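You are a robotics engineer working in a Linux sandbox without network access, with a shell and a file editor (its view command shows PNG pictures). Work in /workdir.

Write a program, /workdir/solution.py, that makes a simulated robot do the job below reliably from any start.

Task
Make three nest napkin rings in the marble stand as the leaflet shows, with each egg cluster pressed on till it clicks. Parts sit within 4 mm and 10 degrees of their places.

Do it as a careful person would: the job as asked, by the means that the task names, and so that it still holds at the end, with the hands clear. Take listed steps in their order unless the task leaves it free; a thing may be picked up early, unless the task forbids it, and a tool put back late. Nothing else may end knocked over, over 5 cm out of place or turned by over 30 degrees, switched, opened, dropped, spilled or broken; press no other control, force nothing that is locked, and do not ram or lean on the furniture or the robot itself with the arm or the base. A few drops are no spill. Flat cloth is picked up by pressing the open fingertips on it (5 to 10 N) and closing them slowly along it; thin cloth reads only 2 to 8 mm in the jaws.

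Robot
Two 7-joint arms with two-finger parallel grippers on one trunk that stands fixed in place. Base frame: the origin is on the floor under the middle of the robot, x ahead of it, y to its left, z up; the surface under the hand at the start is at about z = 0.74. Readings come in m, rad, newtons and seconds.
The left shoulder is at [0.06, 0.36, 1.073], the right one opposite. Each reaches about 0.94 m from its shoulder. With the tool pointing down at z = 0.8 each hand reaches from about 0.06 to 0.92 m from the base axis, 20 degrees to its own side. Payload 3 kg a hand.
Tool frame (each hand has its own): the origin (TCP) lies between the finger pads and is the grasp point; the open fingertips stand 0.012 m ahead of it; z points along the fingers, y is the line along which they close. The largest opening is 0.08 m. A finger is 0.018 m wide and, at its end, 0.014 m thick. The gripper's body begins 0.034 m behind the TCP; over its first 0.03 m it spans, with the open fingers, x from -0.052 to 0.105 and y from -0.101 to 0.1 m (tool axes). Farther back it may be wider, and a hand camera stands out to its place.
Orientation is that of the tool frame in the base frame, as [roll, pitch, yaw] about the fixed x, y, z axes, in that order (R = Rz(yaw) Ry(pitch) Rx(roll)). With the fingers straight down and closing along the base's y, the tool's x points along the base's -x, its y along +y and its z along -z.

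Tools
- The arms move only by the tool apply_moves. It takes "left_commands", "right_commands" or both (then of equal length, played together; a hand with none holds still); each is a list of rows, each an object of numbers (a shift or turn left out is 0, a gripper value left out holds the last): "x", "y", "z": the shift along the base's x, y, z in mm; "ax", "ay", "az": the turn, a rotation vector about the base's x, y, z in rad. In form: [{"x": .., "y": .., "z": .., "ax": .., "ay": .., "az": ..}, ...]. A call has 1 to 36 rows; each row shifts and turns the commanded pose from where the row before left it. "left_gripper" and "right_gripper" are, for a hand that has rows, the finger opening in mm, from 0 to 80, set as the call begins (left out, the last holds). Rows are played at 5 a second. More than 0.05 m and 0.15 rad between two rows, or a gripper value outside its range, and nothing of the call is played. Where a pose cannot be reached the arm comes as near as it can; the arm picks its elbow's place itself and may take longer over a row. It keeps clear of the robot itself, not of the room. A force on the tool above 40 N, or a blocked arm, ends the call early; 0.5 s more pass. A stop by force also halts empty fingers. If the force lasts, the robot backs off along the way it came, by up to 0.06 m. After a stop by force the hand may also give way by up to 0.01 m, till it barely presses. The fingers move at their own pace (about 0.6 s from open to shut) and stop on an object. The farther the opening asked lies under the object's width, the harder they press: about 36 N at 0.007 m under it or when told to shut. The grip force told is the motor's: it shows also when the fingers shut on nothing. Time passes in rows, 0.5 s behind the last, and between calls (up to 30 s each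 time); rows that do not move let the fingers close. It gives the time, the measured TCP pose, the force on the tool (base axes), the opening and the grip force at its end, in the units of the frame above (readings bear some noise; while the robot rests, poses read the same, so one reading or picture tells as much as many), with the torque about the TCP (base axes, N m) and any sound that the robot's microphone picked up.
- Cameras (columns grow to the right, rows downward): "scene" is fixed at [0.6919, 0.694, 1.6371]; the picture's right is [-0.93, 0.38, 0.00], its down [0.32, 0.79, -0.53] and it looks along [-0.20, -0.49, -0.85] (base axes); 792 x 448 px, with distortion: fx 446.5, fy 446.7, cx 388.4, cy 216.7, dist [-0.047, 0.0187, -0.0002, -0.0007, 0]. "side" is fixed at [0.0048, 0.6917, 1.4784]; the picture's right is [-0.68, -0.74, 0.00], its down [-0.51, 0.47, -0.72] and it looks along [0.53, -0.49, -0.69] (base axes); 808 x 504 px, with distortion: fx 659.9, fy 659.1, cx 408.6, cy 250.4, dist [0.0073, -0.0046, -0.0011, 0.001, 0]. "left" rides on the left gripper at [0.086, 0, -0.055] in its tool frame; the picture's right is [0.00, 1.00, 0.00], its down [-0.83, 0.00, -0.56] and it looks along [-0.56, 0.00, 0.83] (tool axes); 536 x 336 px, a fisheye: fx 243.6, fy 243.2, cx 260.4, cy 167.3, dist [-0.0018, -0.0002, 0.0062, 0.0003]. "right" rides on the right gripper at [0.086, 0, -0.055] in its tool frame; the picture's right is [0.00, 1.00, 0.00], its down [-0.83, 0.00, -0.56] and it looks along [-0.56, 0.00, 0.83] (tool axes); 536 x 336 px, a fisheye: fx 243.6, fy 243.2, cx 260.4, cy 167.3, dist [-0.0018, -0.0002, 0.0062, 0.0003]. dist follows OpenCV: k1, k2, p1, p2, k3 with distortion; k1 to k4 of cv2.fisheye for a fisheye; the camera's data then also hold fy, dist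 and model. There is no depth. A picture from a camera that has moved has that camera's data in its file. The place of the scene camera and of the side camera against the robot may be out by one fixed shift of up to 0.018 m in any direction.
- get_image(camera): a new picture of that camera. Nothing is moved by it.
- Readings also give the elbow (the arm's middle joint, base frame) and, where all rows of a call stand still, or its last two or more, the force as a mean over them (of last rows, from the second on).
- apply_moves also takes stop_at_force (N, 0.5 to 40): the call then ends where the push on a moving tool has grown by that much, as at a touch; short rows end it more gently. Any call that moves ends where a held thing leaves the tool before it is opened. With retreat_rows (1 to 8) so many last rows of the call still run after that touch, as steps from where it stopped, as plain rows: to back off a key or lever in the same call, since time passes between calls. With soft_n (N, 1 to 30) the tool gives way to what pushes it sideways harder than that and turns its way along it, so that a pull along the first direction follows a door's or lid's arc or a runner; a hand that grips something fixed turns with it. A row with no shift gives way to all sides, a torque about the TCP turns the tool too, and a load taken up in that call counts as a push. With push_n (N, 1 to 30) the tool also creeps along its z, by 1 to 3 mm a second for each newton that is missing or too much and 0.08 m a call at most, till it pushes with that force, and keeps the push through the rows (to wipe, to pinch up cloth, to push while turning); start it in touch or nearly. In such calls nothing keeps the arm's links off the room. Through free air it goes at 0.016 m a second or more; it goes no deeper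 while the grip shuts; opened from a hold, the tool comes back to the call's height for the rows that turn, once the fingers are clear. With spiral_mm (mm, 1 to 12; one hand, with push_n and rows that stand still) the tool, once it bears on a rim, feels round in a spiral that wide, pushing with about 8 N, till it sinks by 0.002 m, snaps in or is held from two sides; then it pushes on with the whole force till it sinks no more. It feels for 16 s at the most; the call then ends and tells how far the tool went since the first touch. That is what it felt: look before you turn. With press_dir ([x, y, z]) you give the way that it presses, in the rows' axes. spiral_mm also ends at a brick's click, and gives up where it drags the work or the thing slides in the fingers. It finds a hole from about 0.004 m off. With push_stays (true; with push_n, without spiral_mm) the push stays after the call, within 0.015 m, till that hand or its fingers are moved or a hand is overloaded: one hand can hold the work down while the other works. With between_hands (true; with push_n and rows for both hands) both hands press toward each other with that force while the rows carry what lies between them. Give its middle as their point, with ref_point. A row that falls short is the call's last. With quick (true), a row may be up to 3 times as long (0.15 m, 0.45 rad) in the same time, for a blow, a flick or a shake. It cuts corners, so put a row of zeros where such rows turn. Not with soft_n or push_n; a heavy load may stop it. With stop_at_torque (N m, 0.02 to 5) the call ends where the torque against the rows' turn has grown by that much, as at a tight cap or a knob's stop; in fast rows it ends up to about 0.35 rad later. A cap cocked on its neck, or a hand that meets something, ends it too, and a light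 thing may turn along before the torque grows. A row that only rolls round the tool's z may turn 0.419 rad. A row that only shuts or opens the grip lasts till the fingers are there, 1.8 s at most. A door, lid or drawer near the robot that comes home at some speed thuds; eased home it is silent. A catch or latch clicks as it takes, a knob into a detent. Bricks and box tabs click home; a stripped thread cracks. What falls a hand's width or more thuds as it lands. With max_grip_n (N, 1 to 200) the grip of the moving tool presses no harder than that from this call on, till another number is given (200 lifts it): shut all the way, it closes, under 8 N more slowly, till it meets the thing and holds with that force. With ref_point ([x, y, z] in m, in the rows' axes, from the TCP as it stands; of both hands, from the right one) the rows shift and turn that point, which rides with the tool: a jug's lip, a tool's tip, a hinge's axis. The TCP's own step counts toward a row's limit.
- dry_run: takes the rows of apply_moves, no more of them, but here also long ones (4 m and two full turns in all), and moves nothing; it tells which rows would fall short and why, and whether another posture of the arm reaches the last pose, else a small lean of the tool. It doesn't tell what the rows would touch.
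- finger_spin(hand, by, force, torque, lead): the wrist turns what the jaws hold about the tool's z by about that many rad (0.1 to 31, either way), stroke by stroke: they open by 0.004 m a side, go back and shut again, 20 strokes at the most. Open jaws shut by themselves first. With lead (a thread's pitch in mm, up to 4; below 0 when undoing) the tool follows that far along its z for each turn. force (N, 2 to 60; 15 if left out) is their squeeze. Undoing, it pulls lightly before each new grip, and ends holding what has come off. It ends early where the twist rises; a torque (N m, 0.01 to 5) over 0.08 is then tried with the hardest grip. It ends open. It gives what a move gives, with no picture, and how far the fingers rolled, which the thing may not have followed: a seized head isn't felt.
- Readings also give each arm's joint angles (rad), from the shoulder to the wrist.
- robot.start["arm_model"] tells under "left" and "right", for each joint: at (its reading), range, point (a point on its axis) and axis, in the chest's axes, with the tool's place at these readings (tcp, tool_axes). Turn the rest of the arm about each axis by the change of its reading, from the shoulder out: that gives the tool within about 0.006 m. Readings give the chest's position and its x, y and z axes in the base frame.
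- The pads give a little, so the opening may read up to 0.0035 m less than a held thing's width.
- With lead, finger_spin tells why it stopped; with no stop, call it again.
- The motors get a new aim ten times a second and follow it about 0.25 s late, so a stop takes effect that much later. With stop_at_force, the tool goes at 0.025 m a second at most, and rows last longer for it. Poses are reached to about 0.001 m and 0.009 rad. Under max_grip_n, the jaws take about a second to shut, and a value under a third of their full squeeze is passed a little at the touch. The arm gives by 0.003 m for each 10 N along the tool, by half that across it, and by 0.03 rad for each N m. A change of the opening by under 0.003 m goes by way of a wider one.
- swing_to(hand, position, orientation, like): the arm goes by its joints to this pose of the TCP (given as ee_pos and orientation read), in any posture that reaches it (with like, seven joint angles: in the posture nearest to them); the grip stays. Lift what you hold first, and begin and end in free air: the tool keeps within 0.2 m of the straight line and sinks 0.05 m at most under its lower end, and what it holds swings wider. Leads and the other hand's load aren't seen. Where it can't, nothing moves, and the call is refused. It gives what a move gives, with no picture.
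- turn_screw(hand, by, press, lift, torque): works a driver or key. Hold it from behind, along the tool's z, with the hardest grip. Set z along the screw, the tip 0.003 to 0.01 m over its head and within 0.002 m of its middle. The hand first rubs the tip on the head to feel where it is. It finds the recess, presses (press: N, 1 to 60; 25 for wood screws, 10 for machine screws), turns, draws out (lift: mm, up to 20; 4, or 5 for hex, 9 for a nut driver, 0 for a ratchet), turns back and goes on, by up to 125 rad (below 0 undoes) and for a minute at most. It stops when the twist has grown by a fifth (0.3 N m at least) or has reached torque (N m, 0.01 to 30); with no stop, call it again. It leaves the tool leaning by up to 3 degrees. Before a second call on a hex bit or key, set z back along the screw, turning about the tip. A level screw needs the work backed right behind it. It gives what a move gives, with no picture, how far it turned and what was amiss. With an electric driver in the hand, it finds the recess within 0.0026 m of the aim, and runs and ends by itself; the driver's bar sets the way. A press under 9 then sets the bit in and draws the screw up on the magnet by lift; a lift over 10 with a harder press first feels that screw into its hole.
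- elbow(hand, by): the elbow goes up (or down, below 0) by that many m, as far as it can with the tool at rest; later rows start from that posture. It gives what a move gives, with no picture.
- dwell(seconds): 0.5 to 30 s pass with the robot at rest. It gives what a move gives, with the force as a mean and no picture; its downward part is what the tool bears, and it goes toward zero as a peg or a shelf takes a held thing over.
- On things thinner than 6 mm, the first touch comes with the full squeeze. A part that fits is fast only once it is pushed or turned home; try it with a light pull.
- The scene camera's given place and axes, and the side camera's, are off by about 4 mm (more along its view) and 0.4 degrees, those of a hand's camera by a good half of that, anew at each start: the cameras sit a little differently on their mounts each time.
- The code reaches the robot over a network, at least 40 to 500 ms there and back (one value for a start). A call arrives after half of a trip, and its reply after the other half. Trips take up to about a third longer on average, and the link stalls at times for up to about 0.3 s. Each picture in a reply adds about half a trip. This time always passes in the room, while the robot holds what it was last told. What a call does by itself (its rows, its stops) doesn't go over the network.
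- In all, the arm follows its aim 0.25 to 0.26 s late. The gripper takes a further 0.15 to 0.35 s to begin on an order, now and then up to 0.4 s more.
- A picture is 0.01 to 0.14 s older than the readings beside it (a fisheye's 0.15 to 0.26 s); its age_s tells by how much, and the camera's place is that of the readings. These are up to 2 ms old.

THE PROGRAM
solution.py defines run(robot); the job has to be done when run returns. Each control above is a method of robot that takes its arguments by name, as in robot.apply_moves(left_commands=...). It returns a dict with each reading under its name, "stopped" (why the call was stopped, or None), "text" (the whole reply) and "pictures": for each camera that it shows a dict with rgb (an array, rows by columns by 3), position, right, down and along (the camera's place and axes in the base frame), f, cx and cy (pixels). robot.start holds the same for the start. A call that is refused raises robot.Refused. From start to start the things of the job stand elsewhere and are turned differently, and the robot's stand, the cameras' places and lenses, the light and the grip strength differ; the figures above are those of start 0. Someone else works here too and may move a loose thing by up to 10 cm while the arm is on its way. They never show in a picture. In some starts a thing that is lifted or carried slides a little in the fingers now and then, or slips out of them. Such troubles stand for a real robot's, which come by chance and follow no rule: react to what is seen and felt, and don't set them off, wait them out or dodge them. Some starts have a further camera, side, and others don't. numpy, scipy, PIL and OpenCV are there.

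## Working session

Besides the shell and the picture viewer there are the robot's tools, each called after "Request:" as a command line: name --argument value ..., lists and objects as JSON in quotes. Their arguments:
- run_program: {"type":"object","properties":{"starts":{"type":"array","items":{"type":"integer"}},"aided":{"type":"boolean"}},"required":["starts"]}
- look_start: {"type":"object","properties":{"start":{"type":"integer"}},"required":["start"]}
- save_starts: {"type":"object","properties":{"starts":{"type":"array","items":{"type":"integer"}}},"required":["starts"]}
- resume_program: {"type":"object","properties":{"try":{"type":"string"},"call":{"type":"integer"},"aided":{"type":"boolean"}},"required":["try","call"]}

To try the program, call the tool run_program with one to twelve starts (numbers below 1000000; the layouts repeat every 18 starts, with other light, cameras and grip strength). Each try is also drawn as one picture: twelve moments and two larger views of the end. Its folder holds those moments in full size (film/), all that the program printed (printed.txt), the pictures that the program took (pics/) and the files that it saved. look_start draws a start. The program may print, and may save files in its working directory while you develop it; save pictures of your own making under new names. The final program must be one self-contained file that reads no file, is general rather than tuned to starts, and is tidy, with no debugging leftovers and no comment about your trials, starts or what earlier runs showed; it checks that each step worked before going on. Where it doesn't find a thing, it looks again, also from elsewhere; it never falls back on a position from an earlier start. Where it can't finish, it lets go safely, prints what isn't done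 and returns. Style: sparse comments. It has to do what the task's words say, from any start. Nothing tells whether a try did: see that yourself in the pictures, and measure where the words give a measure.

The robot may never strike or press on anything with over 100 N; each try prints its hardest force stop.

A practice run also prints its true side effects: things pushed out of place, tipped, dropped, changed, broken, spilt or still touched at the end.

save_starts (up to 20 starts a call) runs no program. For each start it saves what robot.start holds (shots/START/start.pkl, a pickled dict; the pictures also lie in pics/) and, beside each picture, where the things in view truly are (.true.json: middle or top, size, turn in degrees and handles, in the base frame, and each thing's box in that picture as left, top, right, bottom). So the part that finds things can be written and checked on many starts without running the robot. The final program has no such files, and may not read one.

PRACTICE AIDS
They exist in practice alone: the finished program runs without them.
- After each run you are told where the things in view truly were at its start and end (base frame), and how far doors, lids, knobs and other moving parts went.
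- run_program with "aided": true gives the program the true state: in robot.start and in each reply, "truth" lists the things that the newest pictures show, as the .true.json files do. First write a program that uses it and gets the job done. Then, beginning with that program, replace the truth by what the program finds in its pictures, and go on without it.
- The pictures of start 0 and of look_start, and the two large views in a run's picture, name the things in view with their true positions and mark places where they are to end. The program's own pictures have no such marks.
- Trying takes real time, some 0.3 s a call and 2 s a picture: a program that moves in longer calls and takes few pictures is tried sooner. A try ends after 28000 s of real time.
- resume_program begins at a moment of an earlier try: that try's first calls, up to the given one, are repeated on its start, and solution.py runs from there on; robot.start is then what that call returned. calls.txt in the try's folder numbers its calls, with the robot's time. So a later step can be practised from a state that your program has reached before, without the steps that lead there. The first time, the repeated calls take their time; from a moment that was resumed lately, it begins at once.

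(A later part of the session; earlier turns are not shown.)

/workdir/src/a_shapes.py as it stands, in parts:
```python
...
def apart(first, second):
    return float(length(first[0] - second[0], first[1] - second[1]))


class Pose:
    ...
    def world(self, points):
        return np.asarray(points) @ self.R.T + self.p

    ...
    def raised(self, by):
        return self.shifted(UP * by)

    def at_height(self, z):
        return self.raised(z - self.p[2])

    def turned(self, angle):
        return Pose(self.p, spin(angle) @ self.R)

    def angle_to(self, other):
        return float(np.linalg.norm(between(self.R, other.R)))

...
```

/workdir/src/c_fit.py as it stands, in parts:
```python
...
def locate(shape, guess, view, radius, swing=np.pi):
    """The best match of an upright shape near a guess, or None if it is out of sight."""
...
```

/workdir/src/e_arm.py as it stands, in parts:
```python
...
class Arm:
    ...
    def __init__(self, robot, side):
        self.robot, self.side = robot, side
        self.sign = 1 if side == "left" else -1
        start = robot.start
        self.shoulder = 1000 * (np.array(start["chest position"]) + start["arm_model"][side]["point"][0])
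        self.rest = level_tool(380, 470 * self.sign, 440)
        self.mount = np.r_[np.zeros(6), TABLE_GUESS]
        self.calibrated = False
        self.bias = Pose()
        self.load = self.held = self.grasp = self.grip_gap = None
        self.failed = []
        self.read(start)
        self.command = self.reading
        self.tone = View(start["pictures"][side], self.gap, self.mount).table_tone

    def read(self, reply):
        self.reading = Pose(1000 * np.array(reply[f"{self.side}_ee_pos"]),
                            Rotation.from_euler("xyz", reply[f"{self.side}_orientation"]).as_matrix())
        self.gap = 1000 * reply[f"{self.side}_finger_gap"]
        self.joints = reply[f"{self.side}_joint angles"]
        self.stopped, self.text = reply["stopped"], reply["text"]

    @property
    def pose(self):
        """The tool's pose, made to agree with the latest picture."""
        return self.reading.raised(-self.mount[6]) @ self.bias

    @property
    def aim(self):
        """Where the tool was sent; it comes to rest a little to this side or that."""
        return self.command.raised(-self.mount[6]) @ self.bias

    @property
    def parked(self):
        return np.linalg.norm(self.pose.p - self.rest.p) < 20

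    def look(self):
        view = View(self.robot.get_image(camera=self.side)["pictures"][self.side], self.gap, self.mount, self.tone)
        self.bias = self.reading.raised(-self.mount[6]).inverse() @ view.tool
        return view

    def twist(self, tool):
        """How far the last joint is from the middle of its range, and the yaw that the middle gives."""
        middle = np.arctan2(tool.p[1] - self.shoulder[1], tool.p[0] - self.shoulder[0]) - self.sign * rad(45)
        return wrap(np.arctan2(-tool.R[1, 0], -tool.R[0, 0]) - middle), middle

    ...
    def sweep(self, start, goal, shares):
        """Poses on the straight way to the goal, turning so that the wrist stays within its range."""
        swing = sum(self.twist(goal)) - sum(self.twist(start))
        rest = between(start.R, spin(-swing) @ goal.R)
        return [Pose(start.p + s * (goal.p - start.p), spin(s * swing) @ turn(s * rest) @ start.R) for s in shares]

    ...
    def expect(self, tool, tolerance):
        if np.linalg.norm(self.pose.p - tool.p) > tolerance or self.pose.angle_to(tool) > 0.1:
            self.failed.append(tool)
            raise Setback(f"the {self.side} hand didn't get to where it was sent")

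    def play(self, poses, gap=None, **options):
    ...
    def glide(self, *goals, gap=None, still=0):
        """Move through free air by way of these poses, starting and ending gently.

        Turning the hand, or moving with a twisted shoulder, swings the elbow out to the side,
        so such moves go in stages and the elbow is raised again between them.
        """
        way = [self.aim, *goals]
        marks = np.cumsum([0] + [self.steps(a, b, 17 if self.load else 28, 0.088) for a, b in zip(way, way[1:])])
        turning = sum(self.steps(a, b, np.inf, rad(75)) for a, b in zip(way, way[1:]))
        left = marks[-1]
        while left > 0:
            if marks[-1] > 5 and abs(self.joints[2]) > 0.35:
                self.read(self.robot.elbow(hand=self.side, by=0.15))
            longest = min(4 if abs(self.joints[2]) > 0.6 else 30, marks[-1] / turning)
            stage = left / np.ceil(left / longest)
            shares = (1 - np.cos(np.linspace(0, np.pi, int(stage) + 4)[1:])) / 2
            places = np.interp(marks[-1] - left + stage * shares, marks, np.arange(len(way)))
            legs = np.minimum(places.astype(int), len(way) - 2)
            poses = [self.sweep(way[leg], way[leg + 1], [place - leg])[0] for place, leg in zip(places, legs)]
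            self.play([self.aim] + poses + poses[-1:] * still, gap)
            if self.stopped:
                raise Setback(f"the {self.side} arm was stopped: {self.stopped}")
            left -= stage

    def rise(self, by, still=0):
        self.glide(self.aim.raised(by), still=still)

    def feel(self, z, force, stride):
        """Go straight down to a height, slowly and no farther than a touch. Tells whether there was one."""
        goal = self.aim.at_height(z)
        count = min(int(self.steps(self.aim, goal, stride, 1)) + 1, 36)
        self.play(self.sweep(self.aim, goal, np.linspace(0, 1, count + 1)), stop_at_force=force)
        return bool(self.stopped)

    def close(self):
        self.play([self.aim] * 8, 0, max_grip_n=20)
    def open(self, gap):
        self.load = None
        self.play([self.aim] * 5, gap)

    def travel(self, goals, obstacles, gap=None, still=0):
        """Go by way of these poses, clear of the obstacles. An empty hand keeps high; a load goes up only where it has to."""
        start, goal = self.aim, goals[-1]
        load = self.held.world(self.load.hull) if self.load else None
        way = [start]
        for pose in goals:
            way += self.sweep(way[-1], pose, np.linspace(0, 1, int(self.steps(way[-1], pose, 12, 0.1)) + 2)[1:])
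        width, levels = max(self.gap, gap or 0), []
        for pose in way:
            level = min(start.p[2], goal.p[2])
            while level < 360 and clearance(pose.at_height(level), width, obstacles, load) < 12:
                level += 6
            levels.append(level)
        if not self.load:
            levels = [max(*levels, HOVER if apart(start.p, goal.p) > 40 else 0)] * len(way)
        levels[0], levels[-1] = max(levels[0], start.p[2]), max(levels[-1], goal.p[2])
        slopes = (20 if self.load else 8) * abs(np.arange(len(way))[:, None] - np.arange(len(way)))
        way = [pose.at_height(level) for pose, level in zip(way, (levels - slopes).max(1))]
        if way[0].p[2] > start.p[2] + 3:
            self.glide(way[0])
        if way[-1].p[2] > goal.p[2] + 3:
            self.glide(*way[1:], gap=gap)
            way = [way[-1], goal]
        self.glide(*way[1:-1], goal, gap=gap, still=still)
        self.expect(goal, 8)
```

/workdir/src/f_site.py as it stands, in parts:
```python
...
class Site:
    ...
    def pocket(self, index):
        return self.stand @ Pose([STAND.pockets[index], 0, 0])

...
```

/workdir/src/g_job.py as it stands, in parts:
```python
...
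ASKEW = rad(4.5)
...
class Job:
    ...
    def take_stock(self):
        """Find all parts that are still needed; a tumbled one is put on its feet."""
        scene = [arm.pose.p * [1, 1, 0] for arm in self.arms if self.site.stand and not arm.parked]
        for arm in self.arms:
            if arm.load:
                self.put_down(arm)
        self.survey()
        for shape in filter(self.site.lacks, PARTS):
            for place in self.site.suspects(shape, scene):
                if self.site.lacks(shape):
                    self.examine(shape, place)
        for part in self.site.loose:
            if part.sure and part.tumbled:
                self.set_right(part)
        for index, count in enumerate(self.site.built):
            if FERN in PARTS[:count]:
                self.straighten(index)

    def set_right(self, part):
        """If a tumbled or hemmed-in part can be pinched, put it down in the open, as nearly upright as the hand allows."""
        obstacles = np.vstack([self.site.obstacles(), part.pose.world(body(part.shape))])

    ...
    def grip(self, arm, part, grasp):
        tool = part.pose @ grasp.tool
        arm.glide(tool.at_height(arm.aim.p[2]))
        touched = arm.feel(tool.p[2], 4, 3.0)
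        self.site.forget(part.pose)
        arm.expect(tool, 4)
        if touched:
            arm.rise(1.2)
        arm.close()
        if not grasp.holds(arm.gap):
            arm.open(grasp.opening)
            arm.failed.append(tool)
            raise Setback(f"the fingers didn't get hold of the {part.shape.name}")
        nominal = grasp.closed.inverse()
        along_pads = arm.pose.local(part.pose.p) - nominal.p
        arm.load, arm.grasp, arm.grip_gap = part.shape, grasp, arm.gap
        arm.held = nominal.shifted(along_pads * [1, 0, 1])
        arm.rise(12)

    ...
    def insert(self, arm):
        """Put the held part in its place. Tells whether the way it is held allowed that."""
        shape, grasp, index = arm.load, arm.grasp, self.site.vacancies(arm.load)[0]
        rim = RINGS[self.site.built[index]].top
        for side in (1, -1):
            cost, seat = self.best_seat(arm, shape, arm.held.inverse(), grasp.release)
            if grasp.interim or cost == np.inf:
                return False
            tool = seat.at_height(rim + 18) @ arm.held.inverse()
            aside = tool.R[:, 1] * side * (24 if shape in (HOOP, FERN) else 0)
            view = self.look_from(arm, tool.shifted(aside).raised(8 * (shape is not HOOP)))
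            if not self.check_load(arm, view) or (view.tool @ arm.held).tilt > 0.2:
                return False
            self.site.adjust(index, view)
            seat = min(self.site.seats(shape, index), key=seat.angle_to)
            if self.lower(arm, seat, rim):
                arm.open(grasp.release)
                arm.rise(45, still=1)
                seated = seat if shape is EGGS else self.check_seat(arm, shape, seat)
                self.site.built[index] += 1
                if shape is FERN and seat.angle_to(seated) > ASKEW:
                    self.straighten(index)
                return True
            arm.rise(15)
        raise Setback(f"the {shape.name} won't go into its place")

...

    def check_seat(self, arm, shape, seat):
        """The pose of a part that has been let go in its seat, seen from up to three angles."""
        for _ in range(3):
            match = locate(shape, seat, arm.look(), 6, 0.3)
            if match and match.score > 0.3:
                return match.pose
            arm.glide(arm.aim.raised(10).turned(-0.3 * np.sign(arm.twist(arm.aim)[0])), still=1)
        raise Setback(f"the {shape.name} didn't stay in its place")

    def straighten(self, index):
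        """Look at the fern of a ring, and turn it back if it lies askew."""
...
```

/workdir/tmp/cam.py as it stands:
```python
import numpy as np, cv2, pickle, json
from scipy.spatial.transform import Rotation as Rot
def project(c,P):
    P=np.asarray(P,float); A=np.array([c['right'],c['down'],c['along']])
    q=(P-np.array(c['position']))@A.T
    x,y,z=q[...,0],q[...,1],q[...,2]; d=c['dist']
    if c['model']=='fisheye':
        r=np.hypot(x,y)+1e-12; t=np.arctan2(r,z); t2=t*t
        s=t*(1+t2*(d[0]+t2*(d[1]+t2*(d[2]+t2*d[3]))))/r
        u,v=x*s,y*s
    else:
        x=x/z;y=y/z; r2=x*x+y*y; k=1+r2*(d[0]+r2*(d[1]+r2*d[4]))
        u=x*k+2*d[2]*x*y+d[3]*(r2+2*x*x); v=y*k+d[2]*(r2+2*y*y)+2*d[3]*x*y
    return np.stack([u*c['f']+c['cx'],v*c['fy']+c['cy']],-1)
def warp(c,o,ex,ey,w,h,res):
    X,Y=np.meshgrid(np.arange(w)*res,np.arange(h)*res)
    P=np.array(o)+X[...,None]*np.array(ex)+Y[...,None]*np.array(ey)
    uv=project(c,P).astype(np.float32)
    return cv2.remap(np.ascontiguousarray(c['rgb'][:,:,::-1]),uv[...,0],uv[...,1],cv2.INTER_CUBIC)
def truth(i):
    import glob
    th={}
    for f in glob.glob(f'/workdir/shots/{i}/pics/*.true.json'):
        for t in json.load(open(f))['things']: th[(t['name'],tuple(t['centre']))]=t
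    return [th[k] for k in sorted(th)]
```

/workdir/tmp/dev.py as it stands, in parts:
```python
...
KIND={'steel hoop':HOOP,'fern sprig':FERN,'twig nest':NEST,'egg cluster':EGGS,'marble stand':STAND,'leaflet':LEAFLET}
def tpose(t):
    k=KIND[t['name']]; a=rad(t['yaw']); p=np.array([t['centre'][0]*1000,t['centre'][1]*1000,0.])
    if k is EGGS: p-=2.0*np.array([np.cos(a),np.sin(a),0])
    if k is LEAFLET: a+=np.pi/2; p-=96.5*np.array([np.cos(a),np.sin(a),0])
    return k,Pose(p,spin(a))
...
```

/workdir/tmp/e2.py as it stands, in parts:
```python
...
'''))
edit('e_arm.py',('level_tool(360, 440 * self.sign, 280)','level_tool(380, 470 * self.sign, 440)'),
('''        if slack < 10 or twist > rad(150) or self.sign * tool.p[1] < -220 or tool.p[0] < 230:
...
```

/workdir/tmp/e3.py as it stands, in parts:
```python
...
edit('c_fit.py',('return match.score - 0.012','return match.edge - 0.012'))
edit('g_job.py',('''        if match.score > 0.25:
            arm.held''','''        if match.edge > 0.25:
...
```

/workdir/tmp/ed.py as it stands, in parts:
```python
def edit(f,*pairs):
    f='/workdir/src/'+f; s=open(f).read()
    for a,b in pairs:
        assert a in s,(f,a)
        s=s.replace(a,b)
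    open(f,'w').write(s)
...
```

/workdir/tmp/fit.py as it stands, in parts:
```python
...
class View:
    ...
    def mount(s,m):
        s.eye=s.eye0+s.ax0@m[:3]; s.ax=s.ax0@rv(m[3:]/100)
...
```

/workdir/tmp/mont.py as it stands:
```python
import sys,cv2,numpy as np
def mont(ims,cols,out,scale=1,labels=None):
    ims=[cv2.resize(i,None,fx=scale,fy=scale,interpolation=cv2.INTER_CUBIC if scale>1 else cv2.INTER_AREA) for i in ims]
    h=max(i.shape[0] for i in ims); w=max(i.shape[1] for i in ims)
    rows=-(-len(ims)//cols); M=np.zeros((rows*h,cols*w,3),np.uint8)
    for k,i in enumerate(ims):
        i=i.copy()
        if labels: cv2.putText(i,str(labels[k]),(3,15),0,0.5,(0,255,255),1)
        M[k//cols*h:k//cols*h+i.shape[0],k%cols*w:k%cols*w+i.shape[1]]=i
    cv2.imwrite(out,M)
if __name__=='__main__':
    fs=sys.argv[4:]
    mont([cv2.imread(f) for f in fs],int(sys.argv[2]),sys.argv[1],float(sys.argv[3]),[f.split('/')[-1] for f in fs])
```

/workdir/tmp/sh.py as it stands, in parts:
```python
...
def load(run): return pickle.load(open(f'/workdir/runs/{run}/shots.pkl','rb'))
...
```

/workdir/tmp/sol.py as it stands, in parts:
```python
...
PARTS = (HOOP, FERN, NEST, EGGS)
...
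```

```bash
cd /workdir; for d in runs/02[0-4]_*; do python - "$d" <<'E'
import sys,re
d=sys.argv[1]
try: t=open(d+'/log.txt').read()
except: sys.exit()
q=[float(x) for x in re.findall(r' q3 (-?[\d.]+)',t)]
if q: print(d,len(q),'max',max(map(abs,q)),'n>0.6',sum(abs(x)>0.6 for x in q),'n>1',sum(abs(x)>1 for x in q))
E
done; grep -h -m2 "joint" runs/020_start42/calls.txt | head -3; head -c 600 runs/020_start42/calls.txt
```

```text
runs/023_start62 284 max 0.599 n>0.6 0 n>1 0
runs/023_start65 109 max 0.639 n>0.6 2 n>1 0
runs/024_start56 357 max 1.107 n>0.6 38 n>1 1
runs/024_start58 334 max 0.913 n>0.6 6 n>1 0
runs/024_start59 479 max 1.201 n>0.6 44 n>1 3
runs/024_start60 672 max 2.728 n>0.6 305 n>1 289
runs/024_start63 361 max 1.063 n>0.6 8 n>1 1
runs/024_start64 315 max 0.834 n>0.6 13 n>1 0
runs/024_start66 386 max 0.92 n>0.6 23 n>1 0
runs/024_start67 650 max 2.716 n>0.6 336 n>1 315
1 2.6 s apply_moves
2 2.8 s get_image
3 6.3 s apply_moves
4 6.5 s get_image
5 10.6 s apply_moves
6 13.5 s apply_moves
7 13.7 s get_image
8 17.0 s apply_moves
9 17.2 s get_image
10 20.9 s apply_moves
11 21.1 s get_image
12 24.4 s apply_moves
13 24.6 s get_image
14 26.4 s apply_moves
15 28.8 s apply_moves
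16 40.3 s apply_moves
17 41.8 s apply_moves
18 42.0 s get_image
19 44.9 s apply_moves
20 45.1 s get_image
21 48.0 s apply_moves
22 48.2 s get_image
23 49.6 s elbow
24 52.5 s apply_moves
25 52.7 s get_image
26 54.1 s elbow
27 57.0 s apply_moves
28 57.2 s get_image
29 63.3 s apply_moves
30 64.4 s
```

```bash
cd /workdir && grep -v "^\[[0-9]* [0-9]*s\]     [lr] " runs/024_start64/log.txt | tail -60 | cut -c1-220; ls runs/024_start64
```

```text
[444 949s] look 129 left [609.5 395.6 221.6] yaw -17.3 tilt 0.0 bias [-0.5  0.3 -0.1] [-0.  -0.  -0.1]
[446 952s] look 130 left [384.8 395.2 220.5] yaw -17.3 tilt 17.0 bias [ 0.1  0.5 -0.1] [-0.   0.  -0.1]
[448 956s] site stand [604.5 199.7   0. ] yaw -90.0 tilt 0.0 leaflet [811.2 257.1   0. ] yaw -0.0 tilt 0.0 
      nest [732.3 266.4   0. ] yaw 0.0 tilt 0.0 True 
      nest [708.8  35.3   0. ] yaw 0.0 tilt 0.0 True 
      egg cluster [ 611.5 -191.8    0. ] yaw 96.4 tilt 0.0 True 
      egg cluster [554.  -44.6   0. ] yaw 146.2 tilt 0.0 True 
      fern [545.9 267.8   0. ] yaw 16.4 tilt 0.0 True 
      nest [ 845.1 -116.1    0. ] yaw 0.0 tilt 0.0 True 
      egg cluster [648.1 -12.8   0. ] yaw 157.1 tilt 0.0 True
[451 969s] look 131 left [604.9 299.5 150.6] yaw -0.1 tilt 0.0 bias [-0.1  0.6 -0.1] [-0.1 -0.  -0. ]
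[451 969s] fit ring2 [604.1 299.7   0. ] yaw -90.1 tilt 0.0 off [ 0.3 -0.   0. ] rot [-0.  -0.   0.1] score 0.67 e 0.69 c 0.68 n 164
[451 969s] TWIST -1.77922184031232
[453 971s] look 132 left [603.9 200.  150.4] yaw -0.1 tilt 0.0 bias [-0.2  0.4 -0.4] [ 0. -0. -0.]
[453 971s] fit ring2 [604.9 200.2   0. ] yaw -90.0 tilt 0.0 off [-0.8  0.6 -0. ] rot [ 0.  0. -0.] score 0.71 e 0.71 c 0.70 n 164
[453 971s] TWIST 0.2154229417194577
[453 971s] SETBACK no fern was found that a hand can take
[457 982s] look 133 right [ 680.3 -170.5  220.1] yaw -0.2 tilt 0.0 bias [-0.5 -1.5  0.5] [-0.  -0.  -0.1]
[459 985s] look 134 right [ 420.7 -169.9  220.1] yaw -0.2 tilt 0.0 bias [-0.3 -1.   0.5] [-0.  -0.  -0.1]
[462 993s] look 135 left [420.9 128.4 219.4] yaw -0.1 tilt 0.0 bias [-0.4  0.5 -0.3] [-0.1 -0.  -0. ]
[465 998s] look 136 left [645.3 130.3 221.2] yaw -0.1 tilt 0.0 bias [-0.2  0.1 -0.5] [ 0.  0. -0.]
[468 1002s] look 137 left [644.6 430.  220.8] yaw -0.1 tilt 0.0 bias [-0.3  0.3 -0.5] [-0.1  0.  -0. ]
[470 1006s] look 138 left [420.7 430.  220.6] yaw -0.0 tilt 0.0 bias [-0.4  0.3 -0.3] [-0.1 -0.  -0. ]
[472 1010s] site stand [604.8 199.6   0. ] yaw -90.0 tilt 0.0 leaflet [814.3 264.9   0. ] yaw -1.2 tilt 0.0 
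      nest [732.7 266.    0. ] yaw 0.0 tilt 0.0 True 
      fern [545.5 266.9   0. ] yaw 16.8 tilt 0.0 True 
      nest [710.5  34.7   0. ] yaw 0.0 tilt 0.0 True 
      egg cluster [554.4 -44.7   0. ] yaw 146.2 tilt 0.0 True 
      egg cluster [ 611.8 -192.3    0. ] yaw 94.8 tilt 0.0 True 
      nest [ 845.2 -117.     0. ] yaw 0.0 tilt 0.0 True 
      egg cluster [648.5 -13.2   0. ] yaw 157.9 tilt 0.0 True
[475 1022s] look 139 left [604.1 300.3 150. ] yaw 0.0 tilt 0.0 bias [-0.1  0.6 -0.2] [-0.1 -0.  -0. ]
[475 1022s] fit ring2 [604.3 299.8   0. ] yaw -90.4 tilt 0.0 off [ 0.5  0.1 -0. ] rot [ 0.  -0.   0.4] score 0.61 e 0.68 c 0.62 n 164
[475 1022s] TWIST -1.3832467199614653
[477 1024s] look 140 left [604.8 199.1 151.8] yaw 0.0 tilt 0.1 bias [-0.3  0.5 -0.4] [ 0. -0. -0.]
[477 1024s] fit ring2 [604.9 200.7   0. ] yaw -89.9 tilt 0.0 off [-0.6  0.9  0. ] rot [-0.  0. -0.] score 0.73 e 0.73 c 0.70 n 165
[477 1024s] TWIST 0.727301132937359
[477 1024s] SETBACK no fern was found that a hand can take
[482 1036s] look 141 right [ 645.4 -135.8  220.1] yaw 17.1 tilt 0.1 bias [-0.  -1.1  0.5] [-0.  0. -0.]
[484 1040s] look 142 right [ 384.9 -135.4  219.3] yaw 17.1 tilt 16.9 bias [-0.1 -1.1  0.4] [ 0.  -0.  -0.1]
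[487 1048s] look 143 left [383.3 165.7 219.6] yaw 17.2 tilt 16.9 bias [-0.1  0.4 -0.1] [-0.  -0.1 -0. ]
[494 1056s] look 144 left [611.7 165.6 218.8] yaw 17.4 tilt 0.3 bias [-0.3  0.3 -0.4] [-0.  0. -0.]
[497 1061s] look 145 left [608.2 463.9 221. ] yaw 17.2 tilt 0.1 bias [-0.3  0.  -0.4] [-0.1  0.  -0. ]
[500 1065s] look 146 left [384.2 465.5 218.7] yaw 17.1 tilt 17.1 bias [-0.2  0.4 -0.3] [ 0.   0.  -0.1]
[502 1069s] site stand [604.8 200.2   0. ] yaw -89.9 tilt 0.0 leaflet [812.4 259.8   0. ] yaw -2.3 tilt 0.0 
      nest [732.5 266.1   0. ] yaw 0.0 tilt 0.0 True 
      egg cluster [ 611.5 -192.3    0. ] yaw 95.1 tilt 0.0 True 
      nest [709.8  35.6   0. ] yaw 0.0 tilt 0.0 True 
      egg cluster [554.2 -43.9   0. ] yaw 147.5 tilt 0.0 True 
      egg cluster [648.4 -12.4   0. ] yaw 157.7 tilt 0.0 True 
      fern [545.4 267.    0. ] yaw 16.7 tilt 0.0 True 
      nest [ 844.6 -116.7    0. ] yaw 0.0 tilt 0.0 True 
      fern [552.8 233.5   0. ] yaw 10.1 tilt 0.0 False
[505 1080s] look 147 left [605.4 300.  151. ] yaw 0.1 tilt 0.1 bias [-0.3  0.3 -0.4] [-0.   0.  -0.1]
[505 1080s] fit ring2 [604.1 299.8   0. ] yaw -89.9 tilt 0.0 off [ 0.6 -0.4 -0. ] rot [-0.  0. -0.] score 0.66 e 0.71 c 0.65 n 164
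[505 1080s] TWIST -1.7703451640658416
[507 1083s] look 148 left [604.  200.6 149.8] yaw 0.1 tilt 0.1 bias [-0.2  0.4 -0.3] [-0.1  0.  -0.1]
[507 1083s] fit ring2 [604.7 200.2   0. ] yaw -89.9 tilt 0.0 off [-0.5  0.4  0. ] rot [-0.  0. -0.] score 0.73 e 0.73 c 0.73 n 164
[507 1083s] TWIST 0.285294151298846
[507 1083s] SETBACK no fern was found that a hand can take
calls.txt
film
film.png
log.txt
pics
printed.txt
shots.pkl
solution.py
```

```bash
cd /workdir && cp -r src src_v3 && cat > tmp/e5.py <<'E'
from ed import *
edit('e_arm.py',
("""        self.command = self.reading
        self.tone""","""        self.command, self.usual_joints = self.reading, list(self.joints)
        self.tone"""),
("""    def look(self):
""","""    @property
    def contorted(self):
        return abs(self.joints[2]) > 1.4 or abs(self.joints[4]) > 1.6 or self.joints[5] < 0.25

    def look(self):
"""),
("""            left -= stage

""","""            left -= stage
            if left > 0:
                self.expect(poses[-1], 25)

    def unwind(self):
        \"\"\"Swing the empty arm back into its usual posture, high over the table.\"\"\"
        self.play(self.sweep(self.aim, self.aim.at_height(max(300, self.aim.p[2])), np.linspace(0, 1, 16)))
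        if self.pose.p[2] > 180:
            position = [0.42, 0.25 * self.sign, (320 + self.mount[6]) / 1000]
            self.read(self.robot.swing_to(hand=self.side, position=position, orientation=[np.pi, 0, np.pi], like=self.usual_joints))
            self.command = self.reading

"""),
("""        start, goal = self.aim, goals[-1]
""","""        if self.contorted and not self.load:
            self.unwind()
        start, goal = self.aim, goals[-1]
"""),
)
edit('g_job.py',
("""        for part in self.site.loose:
            if part.sure and part.tumbled:
                self.set_right(part)
        for index, count in enumerate(self.site.built):
            if FERN in PARTS[:count]:
                self.straighten(index)
""","""        for index, count in enumerate(self.site.built):
            if FERN in PARTS[:count] and all(apart(part.pose.p, self.site.pocket(index).p) > 35 for part in self.site.loose):
                self.straighten(index)
        for part in self.site.loose:
            if part.sure and part.tumbled:
                self.set_right(part)
"""),
("""                arm.rise(45, still=1)
                seated = seat if shape is EGGS else self.check_seat(arm, shape, seat)
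                self.site.built[index] += 1
                if shape is FERN and seat.angle_to(seated) > ASKEW:
                    self.straighten(index)
                return True
""","""                self.site.built[index] += 1
                arm.rise(45, still=1)
                if shape is not EGGS:
                    self.check_seat(arm, shape, index, seat)
                return True
"""),
("""    def check_seat(self, arm, shape, seat):
        \"\"\"The pose of a part that has been let go in its seat, seen from up to three angles.\"\"\"
        for _ in range(3):
            match = locate(shape, seat, arm.look(), 6, 0.3)
            if match and match.score > 0.3:
                return match.pose
            arm.glide(arm.aim.raised(10).turned(-0.3 * np.sign(arm.twist(arm.aim)[0])), still=1)
        raise""","""    def check_seat(self, arm, shape, index, seat):
        \"\"\"Make sure, from up to three angles, that a part has stayed in its seat, and that a fern lies straight.\"\"\"
        for _ in range(3):
            match = locate(shape, seat, arm.look(), 6, 0.3)
            if match and match.score > 0.3:
                if shape is FERN and seat.angle_to(match.pose) > ASKEW:
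                    self.straighten(index)
                return
            arm.glide(arm.aim.raised(10).turned(-0.3 * np.sign(arm.twist(arm.aim)[0])), still=1)
        self.site.built[index] -= 1
        raise"""),
("arm.expect(tool, 4)","arm.expect(tool, 5)"),
)
E
cd tmp && python e5.py && cd .. && ./build.sh && cat tmp/t17.py | head -60; cat tmp/surv.py | head -40; ls shots | tr '\n' ' '
```

```text
1857 solution.py
from st import *
import time
from multiprocessing import Pool
D=[x for x in strays() if x[2]['last']-x[2]['first']>1]
C0={HOOP:[0,0,33],FERN:[0,0,4.3],NEST:[0,0,6.9],EGGS:[0,0,12.7]}
def mksite(i):
    run,S,d=D[i]; c=centre(d['truth']); site=Site(); site.stand=Pose(*d['stand']); site.built=list(d['built'])
    for t in S[d['first']]['truth']:
        if t['name'] in KIND and KIND[t['name']] in PARTS and np.linalg.norm(centre(t)-c)>8 and t['foot_top_z'][0]<0.745: site.loose.append(Part(*tpose(t)))
    return site,c
def one(i):
    run,S,d=D[i]; shape=SH[d['shape']]; V=[view(s) for s in S[d['first']:d['last']]][:5]; site,c=mksite(i)
    rng=np.random.default_rng(i); t0=time.time(); place=(c+rng.normal(size=3)*12)*[1,1,0]; res=[]
    f=sol.find_tumbled
    def g(*a): res.append(f(*a)); return res[-1]
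    sol.find_tumbled=g
    n=len(site.loose); site.identify(shape,V,place); p=site.loose[0] if site.built==list(d['built']) and site.loose and not any(site.loose[0].pose.p is x for x in []) else None
    msg=f"{i} {d['tag']} | {res[0][0][0]:.2f} err {np.linalg.norm(res[0][0][1].world(C0[shape])-c):.0f} t{np.degrees(res[0][0][1].tilt):.0f} {'SEATED' if site.built!=list(d['built']) else ''} {time.time()-t0:.0f}s"
    pose=res[0][0][1]
    # false positives: another shape at the same place, with the stray known
    other=PARTS[(PARTS.index(shape)+1+i%3)%4]; site2,_=mksite(i); site2.loose.append(Part(shape,pose)); n=len(site2.loose); site2.identify(other,V,place)
    if len(site2.loose)>n: q=site2.loose[0]; msg+=f" FALSE? {other.name} {[round(s,2) for s,p in res[1] if p.p is q.pose.p or apart(p.p,q.pose.p)<0.01]} near {[(t['name'],round(apart(centre(t),q.pose.p))) for t in S[d['first']]['truth'] if apart(centre(t),q.pose.p)<35]}"
    else: msg+=f" no {other.name[:4]} {max(s for s,p in res[1]):.2f}"
    sol.find_tumbled=f
    print(msg,flush=True); return pose.p,pose.R
if __name__=='__main__':
    R=Pool(2).map(one,range(len(D)),1); pickle.dump(R,open('strayposes.pkl','wb'))
# survey test set: (run, first shot index) groups of six views; evaluates Site.update against truth
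from sh import *
import re,os,time
def surveys(run):
    S=load(run); out=[]; last=None
    for l in open(f'/workdir/runs/{run}/log.txt'):
        m=re.search(r'\] look (\d+) (\w+) \[([^\]]*)\]',l)
        if m: last=int(m.group(1))
        if '] site stand' in l or "wasn't found" in l: out.append(last)
    return S,out
def truth_of(S,k):
    T=[]
    for s in S[k-5:k+1][::-1]:
        for t in s['truth'] or []:
            if t['name'] in KIND and not any(u['name']==t['name'] and np.linalg.norm(np.subtract(u['centre'],t['centre']))<0.004 for u in T): T.append(t)
    return T
RUNS=sorted(os.path.basename(os.path.dirname(f)) for f in glob.glob('/workdir/runs/*/shots.pkl') if f.split('/')[3][:3]>='010')
if __name__=='__main__':
    for run in sys.argv[1:]:
        S,ks=surveys(run); n=int(run.split('start')[1]); T=things(n)
        for k in ks[:1] if os.environ.get('FIRST') else ks:
            V=[view(s) for s in S[k-5:k+1]]
            t0=time.time()
            outline,st,lf=find_fixtures(V,[])
            ts=[p for s,p in T if s is STAND][0]; tl=[p for s,p in T if s is LEAFLET]
            print(run,k,'stand',[(round(apart(m.pose.p,ts.p)),round(m.score,2)) for m in st],'leaflet',[(np.round(tl[0].local(m.pose.p)[:2]).tolist() if tl else np.round(m.pose.p[:2]).tolist(),round(m.score,2)) for m in lf],round(time.time()-t0,1))
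0 1 10 11 12 13 14 15 16 17 2 3 4 5 6 7 8 9 
```

```bash
cd /workdir/tmp && cat sh.py | head -50; cat st.py | head -40; grep -n "def things" -A14 *.py | head -40
```

```text
from dev import *
SH={s.name:s for s in (*PARTS,STAND,LEAFLET)}; SH.update({f'ring{i}':r for i,r in enumerate(RINGS)})
def load(run): return pickle.load(open(f'/workdir/runs/{run}/shots.pkl','rb'))
def view(s): return View(s['cam'],s['gap'],s['mount'].copy(),s.get('tone'))
def fits(s): return [(SH[n],Pose(p,R)) for n,p,R,sc in s['fits']]
if __name__=='__main__':
    ims=[];lab=[]; half=int(sys.argv[1]); sc=float(sys.argv[2]); cols=int(sys.argv[3])
    for a in sys.argv[4:]:
        run,ks=a.split(':'); S=load(run)
        for k in ks.split(','):
            raw=k.endswith('r'); s=S[int(k.rstrip('r'))]; v=view(s); F=fits(s)
            c=v.project(F[0][1].world(F[0][0].hull.mean(0))) if F else np.array([260.,168])
            ims.append(draw(v,[] if raw else F,centre=c,half=half,sc=sc)); lab.append(k)
    mont(ims,cols,'/workdir/tmp/a.png',1,lab)
from sh import *
def strays():
    out=[]
    for run in sorted(os.path.basename(os.path.dirname(f)) for f in glob.glob('/workdir/runs/01[6-9]*/shots.pkl')):
        S=load(run)
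        out+=[(run,S,s['stray']) for s in S if 'stray' in s]
    return out
import os
def centre(t): return np.array(t['centre'])*1000-[0,0,740]
if __name__=='__main__':
    ims=[];lab=[]
    for i,(run,S,d) in enumerate(strays()):
        if d['last']<=d['first']: continue
        v=view(S[d['first']]); ims.append(draw(v,[],centre=v.project(centre(d['truth'])),half=60,sc=1.6)); lab.append(f"{i} {d['tag'][0]} {d['tag'].split(',t')[1]}")
    mont(ims,8,'/workdir/tmp/a.png',1,lab); print(len(ims))
dev.py:17:def things(i): return [tpose(t) for t in truth(i%18) if t['name'] in KIND]
dev.py-18-def draw(v,items,centre=None,half=62,sc=3):
dev.py-19-    uvs=[v.project(p.world(visible(k,p,v)[:,:3])) for k,p in items]
dev.py-20-    im=np.ascontiguousarray(np.uint8(255*(v.rgb[:,:,::-1]/255)**0.75)); c=np.zeros(2); off=0
dev.py-21-    im[v.clear==0]=im[v.clear==0]//2+np.uint8([60,0,0])
dev.py-22-    if half:
dev.py-23-        c=np.round(v.project(items[0][1].p+[0,0,getattr(items[0][0],'height',0)/2]) if centre is None else centre); off=half
dev.py-24-        im=cv2.getRectSubPix(im,(2*half+1,2*half+1),(float(c[0]),float(c[1])))
dev.py-25-    im=cv2.resize(im,None,fx=sc,fy=sc,interpolation=cv2.INTER_CUBIC)
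dev.py-26-    for uv in uvs:
dev.py-27-        for p in (uv-c+off+0.5)*sc-0.5: cv2.circle(im,tuple(np.int32(np.round(p*4))),2,(0,255,255),-1,cv2.LINE_AA,2)
dev.py-28-    return im
```

```bash
cd /workdir && grep -H "no longer where" runs/0{11,12,16,18,19,20,21,23,24}_*/log.txt 2>/dev/null | cut -c1-140; ls runs | wc -l
```

```text
runs/011_start28/log.txt:[118 239s] SETBACK a fern is no longer where it was
runs/011_start32/log.txt:[78 203s] SETBACK the stand is no longer where it was
runs/011_start32/log.txt:[149 343s] SETBACK a fern is no longer where it was
runs/012_start18/log.txt:[577 1136s] SETBACK a egg cluster is no longer where it was
runs/016_start19/log.txt:[90 230s] SETBACK the hoop is no longer where it was
runs/016_start20/log.txt:[316 686s] SETBACK the nest is no longer where it was
runs/016_start20/log.txt:[425 936s] SETBACK the stand is no longer where it was
runs/016_start20/log.txt:[536 1179s] SETBACK the nest is no longer where it was
runs/016_start20/log.txt:[560 1238s] SETBACK the nest is no longer where it was
runs/016_start21/log.txt:[120 236s] SETBACK the fern is no longer where it was
runs/016_start22/log.txt:[260 556s] SETBACK the nest is no longer where it was
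runs/016_start22/log.txt:[282 606s] SETBACK the nest is no longer where it was
runs/016_start22/log.txt:[309 668s] SETBACK the nest is no longer where it was
runs/018_start34/log.txt:[132 318s] SETBACK one fern is no longer where it was
runs/019_start36/log.txt:[546 1148s] SETBACK the stand is no longer where it was
runs/019_start40/log.txt:[147 278s] SETBACK the fern is no longer where it was
runs/020_start49/log.txt:[98 205s] SETBACK the fern is no longer where it was
runs/020_start50/log.txt:[157 302s] SETBACK the fern is no longer where it was
runs/021_start56/log.txt:[485 853s] SETBACK the nest is no longer where it was
runs/021_start60/log.txt:[271 604s] SETBACK the stand is no longer where it was
runs/024_start64/log.txt:[185 371s] SETBACK the fern is no longer where it was
runs/024_start66/log.txt:[261 410s] SETBACK the fern is no longer where it was
103
```

```bash
cd /workdir/tmp && cat dev.py | head -17; cat > t30.py <<'E'
from sh import *
import os
for run in ['011_start28','011_start32','016_start21','018_start34','019_start40','020_start49','020_start50','024_start64','024_start66','021_start56','016_start22']:
    S=load(run); n=int(run.split('start')[1]); 
    T0=None; seen=[]
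    base=[tpose(t) for t in (S[0].get('truth') or []) if t['name'] in KIND]
    for s in S[:6]:
        for t in s.get('truth') or []:
            if t['name'] in KIND:
                k,p=tpose(t)
                if not any(k is k2 and apart(p.p,p2.p)<3 for k2,p2 in base): base.append((k,p))
    for i,s in enumerate(S):
        cur=[tpose(t)+(t,) for t in s.get('truth') or [] if t['name'] in KIND]
        for k,p,t in cur:
            if k in PARTS and t['foot_top_z'][0]<0.742 and not any(k is k2 and apart(p.p,p2.p)<8 for k2,p2 in base+seen):
                seen.append((k,p))
                d=sorted((round(cKDTree(p2.world(k2.hull)[p2.world(k2.hull)[:,2]<30][:,:2]).query(p.world(k.hull)[:,:2])[0].min()),k2.name) for k2,p2,t2 in cur if t2 is not t and t2['foot_top_z'][0]<0.742)
                o=min([(k2,p2) for k2,p2 in base if k2 is k and not any(k3 is k and apart(p2.p,p3.p)<4 for k3,p3,_ in cur)] or [(k,p)],key=lambda kp:apart(kp[1].p,p.p))[1]
                print(run,i,k.name,p.p[:2].round(),round(np.degrees(p.yaw)),'from',o.p[:2].round(),round(np.degrees(o.yaw)),'d',round(apart(o.p,p.p)),d[:2]); break
        if len(seen)>=3: break
E
python t30.py
```

```text
import sys,pickle,glob,json,types
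sys.path.insert(0,'/workdir/tmp')
from mont import mont
src=''.join(open(f).read() for f in sorted(glob.glob('/workdir/src/[a-y]_*.py')))
open('/workdir/tmp/sol.py','w').write(src)
from sol import *
import sol
from cam import truth
np.set_printoptions(precision=2,suppress=True,linewidth=220)
KIND={'steel hoop':HOOP,'fern sprig':FERN,'twig nest':NEST,'egg cluster':EGGS,'marble stand':STAND,'leaflet':LEAFLET}
def tpose(t):
    k=KIND[t['name']]; a=rad(t['yaw']); p=np.array([t['centre'][0]*1000,t['centre'][1]*1000,0.])
    if k is EGGS: p-=2.0*np.array([np.cos(a),np.sin(a),0])
    if k is LEAFLET: a+=np.pi/2; p-=96.5*np.array([np.cos(a),np.sin(a),0])
    return k,Pose(p,spin(a))
def M0(): return np.r_[np.zeros(6),740.]
def things(i): return [tpose(t) for t in truth(i%18) if t['name'] in KIND]
011_start28 19 hoop [476.  50.] 77 from [707. 162.] 36 d 257 [(70, 'fern'), (81, 'stand')]
011_start28 25 fern [496. 481.] 35 from [519. 423.] 35 d 62 [(105, 'stand'), (175, 'fern')]
011_start32 19 hoop [476. 275.] -121 from [446.  91.] 166 d 186 [(62, 'fern'), (75, 'nest')]
011_start32 36 fern [572. 396.] 90 from [621. 431.] 98 d 60 [(93, 'fern'), (171, 'leaflet')]
016_start21 27 fern [485. 373.] 179 from [484. 430.] 175 d 57 [(136, 'stand'), (156, 'fern')]
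016_start21 41 nest [498.  -9.] -14 from [ 464. -100.] -34 d 97 [(37, 'stand'), (53, 'nest')]
016_start21 53 nest [545.   6.] 144 from [ 464. -100.] -34 d 133 [(1, 'stand'), (2, 'nest')]
018_start34 12 hoop [483. 358.] -11 from [713. 370.] -23 d 230 [(33, 'fern'), (59, 'hoop')]
018_start34 14 hoop [401. 188.] -1 from [713. 370.] -23 d 361 [(8, 'stand'), (130, 'fern')]
018_start34 16 hoop [458. 291.] 19 from [586. 398.] 41 d 167 [(21, 'fern'), (76, 'hoop')]
019_start40 32 fern [743. 473.] 4 from [722. 427.] 28 d 51 [(121, 'leaflet'), (230, 'stand')]
019_start40 33 fern [733. 480.] 3 from [722. 427.] 28 d 54 [(134, 'leaflet'), (237, 'stand')]
019_start40 74 egg cluster [526. -27.] 122 from [424. -66.] 117 d 109 [(96, 'stand'), (300, 'leaflet')]
020_start49 24 fern [636. 411.] 122 from [557. 398.] 112 d 80 [(111, 'fern'), (138, 'stand')]
020_start50 22 hoop [500.  25.] 73 from [446.  91.] 166 d 85 [(70, 'stand'), (72, 'egg cluster')]
020_start50 35 fern [447. 253.] 124 from [355. 211.] 125 d 101 [(82, 'nest'), (137, 'stand')]
024_start64 31 fern [545. 267.] 16 from [481. 186.] -35 d 103 [(12, 'stand'), (132, 'fern')]
024_start64 44 fern [734. 452.] -62 from [711. 369.] -54 d 86 [(34, 'leaflet'), (97, 'stand')]
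024_start66 33 hoop [526. 150.] 91 from [473. 152.] -49 d 53 [(75, 'egg cluster'), (81, 'stand')]
024_start66 49 fern [518. 380.] -89 from [505. 320.] -88 d 61 [(59, 'stand'), (67, 'fern')]
024_start66 50 fern [525. 412.] -90 from [505. 320.] -88 d 94 [(52, 'fern'), (60, 'fern')]
021_start56 17 hoop [657. 337.] -37 from [539. 421.] -116 d 145 [(27, 'egg cluster'), (49, 'stand')]
021_start56 34 hoop [421.  16.] -38 from [539. 421.] -116 d 422 [(58, 'nest'), (90, 'egg cluster')]
021_start56 45 hoop [398.   5.] 5 from [539. 421.] -116 d 439 [(76, 'nest'), (103, 'egg cluster')]
016_start22 35 nest [663.  48.] -141 from [605.  11.] -99 d 69 [(39, 'stand'), (96, 'nest')]
016_start22 45 egg cluster [754.  91.] 138 from [424. -66.] 117 d 366 [(26, 'stand'), (63, 'nest')]
016_start22 56 egg cluster [674.  47.] 161 from [424. -66.] 117 d 274 [(0, 'nest'), (55, 'stand')]
```

```bash
cd /workdir && awk -F'[][ ]' '$2>=120 && $2<=190' runs/024_start64/log.txt | grep -v "^\[[0-9]* [0-9]*s\]     [lr] " | cut -c1-200 | head -70; cat runs/024_start64/printed.txt | head -12
```

```text
[120 230s] look 27 left [604.7 299.6 150.5] yaw 0.0 tilt 0.0 bias [-0.5  0.3 -0.6] [-0.1  0.1 -0. ]
[120 230s] fit ring2 [604.5 299.6   0. ] yaw -90.4 tilt 0.0 off [-0.2 -0.1 -0. ] rot [-0.  -0.   0.5] score 0.61 e 0.65 c 0.65 n 165
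[120 230s] TWIST 5.8107535599808315
[129 246s] look 28 left [604.3 300.  150.1] yaw -0.0 tilt 0.0 bias [-0.3  0.2 -0.2] [-0.1 -0.  -0.1]
[129 246s] fit ring2 [604.6 299.6   0. ] yaw -90.8 tilt 0.0 off [-0.1 -0.   0. ] rot [ 0.  -0.   0.9] score 0.66 e 0.69 c 0.67 n 165
[129 246s] TWIST -1.7128178583495122
[131 250s] look 29 left [520.3 420.9 140.7] yaw -54.6 tilt 0.3 bias [-0.1  0.3 -0.4] [-0.1  0.  -0. ]
[131 250s] fit fern [518.7 422.7   0. ] yaw 34.9 tilt 0.0 off [ 2.2  0.3 -0. ] rot [0.  0.  0.2] score 0.62 e 0.62 c 1.00 n 67
[134 254s] look 30 left [517.3 423.2  55.3] yaw -55.0 tilt 0.1 bias [ 0.1  0.2 -0.5] [-0.   0.  -0.1]
[134 254s] fit fern [518.8 423.4   0. ] yaw 34.9 tilt 0.0 off [0.5 0.4 0. ] rot [-0. -0.  0.] score 0.67 e 0.67 c 0.99 n 66
[134 254s] APPROACH True fern [518.8 423.4   0. ] yaw 34.9 tilt 0.0 left  [518.8 423.4  13.5] yaw -55.1 tilt 0.0
[138 263s] GRIP fern [518.8 423.4   0. ] yaw 34.9 tilt 0.0 left width 17 cost 0.0 rest [0. 0. 0.] yaw 0.0 tilt 0.0 tool [518.8 423.4  13.5] yaw -55.1 tilt 0.0
[142 273s] INJECT fern [595.8 225.4  92.2] 30.722624892049055
[142 273s] SETBACK INJ fern d31 h92 142
[146 284s] look 31 right [ 644.4 -133.3  218.4] yaw 17.1 tilt 0.1 bias [ 0.3 -1.4  0.6] [-0.  -0.  -0.1]
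[148 287s] look 32 right [ 384.6 -135.4  219.3] yaw 17.1 tilt 17.3 bias [ 0.2 -1.2  0.6] [-0.1 -0.  -0.1]
[151 295s] look 33 left [385.9 166.5 220.4] yaw 17.3 tilt 17.0 bias [-0.3  0.2 -0.5] [ 0.  -0.  -0.1]
[153 298s] look 34 left [610.3 165.3 218.8] yaw 17.0 tilt 0.1 bias [-0.6  0.6 -0.4] [-0.  -0.1 -0. ]
[155 302s] look 35 left [609.5 463.8 219.9] yaw 17.0 tilt 0.1 bias [-0.5  0.3 -0.4] [-0.  0. -0.]
[157 305s] look 36 left [385.1 465.5 220.9] yaw 17.3 tilt 17.0 bias [-0.2  0.6 -0.1] [ 0.  -0.  -0.1]
[159 309s] site stand [604.9 200.1   0. ] yaw -89.9 tilt 0.0 leaflet [814.2 259.6   0. ] yaw -1.1 tilt 0.0 
[162 322s] look 37 left [545.1 267.4 134.9] yaw 65.0 tilt 0.1 bias [-1.1  0.3 -0.4] [-0.1 -0.  -0.1]
[164 326s] look 38 left [546.4 266.9 134.2] yaw 20.2 tilt 19.9 bias [-0.2  0.5 -0.2] [ 0.  -0.1 -0.1]
[166 329s] look 39 left [546.6 267.3 149.4] yaw -20.0 tilt 12.0 bias [-0.4  0.5 -0.2] [-0.1 -0.1 -0. ]
[169 333s] look 40 left [545.7 267.  135.4] yaw -65.1 tilt 0.1 bias [ 0.1  0.  -0.1] [-0.1  0.  -0. ]
[172 338s] look 41 left [545.1 266.1 134.8] yaw -119.7 tilt 0.3 bias [-0.2  0.  -0.4] [ 0.1  0.  -0. ]
[172 338s] TUMBLED fern [545.6 267.1   0. ] 
[178 358s] look 42 left [604.5 300.3 150.7] yaw -0.0 tilt 0.2 bias [-0.4  0.3 -0.4] [-0.1  0.1 -0. ]
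[178 358s] fit ring2 [604.5 299.5   0. ] yaw -90.5 tilt 0.0 off [ 0.2 -0.6 -0. ] rot [ 0.  -0.   0.6] score 0.63 e 0.66 c 0.66 n 164
[178 358s] TWIST -2.115248563962391
[182 368s] look 43 left [709.7 369.9 139.9] yaw -143.5 tilt 0.0 bias [-0.3 -0.4 -0.1] [ 0.   0.1 -0.1]
[182 368s] fit fern [710.6 369.7   0. ] yaw 126.3 tilt 0.0 off [-0.1 -0.1  0. ] rot [ 0.  -0.   0.3] score 0.59 e 0.59 c 1.00 n 68
[185 371s] look 44 left [710.6 369.2  56.1] yaw -144.0 tilt 0.2 bias [-0.2 -0.3 -0.3] [ 0.   0.1 -0. ]
[185 371s] fit fern [700.5 362.4   0. ] yaw 126.3 tilt 0.0 off [-12.5  -0.1   0. ] rot [0. 0. 0.] score 0.00 e 0.04 c 0.00 n 66
[185 371s] SETBACK the fern is no longer where it was
[190 386s] look 45 right [ 644.9 -205.3  219.7] yaw -17.3 tilt 0.0 bias [-0.8 -1.4  0.7] [-0.  0. -0.]
tw 6; tw -2; INJ fern d31 h92 142
exam fern 0.61 t1 172
tw -2; the fern is no longer where it was
exam fern 0.69 t0 221
tw -2; no fern was found that a hand can take
tw -2; tw 1; no fern was found that a hand can take
tw -2; tw 1; no fern was found that a hand can take
tw -2; tw 0; no fern was found that a hand can take
tw -2; tw 0; no fern was found that a hand can take
tw -2; tw 1; no fern was found that a hand can take
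tw -2; tw 0; no fern was found that a hand can take
tw -1; tw 0; no fern was found that a hand can take
```

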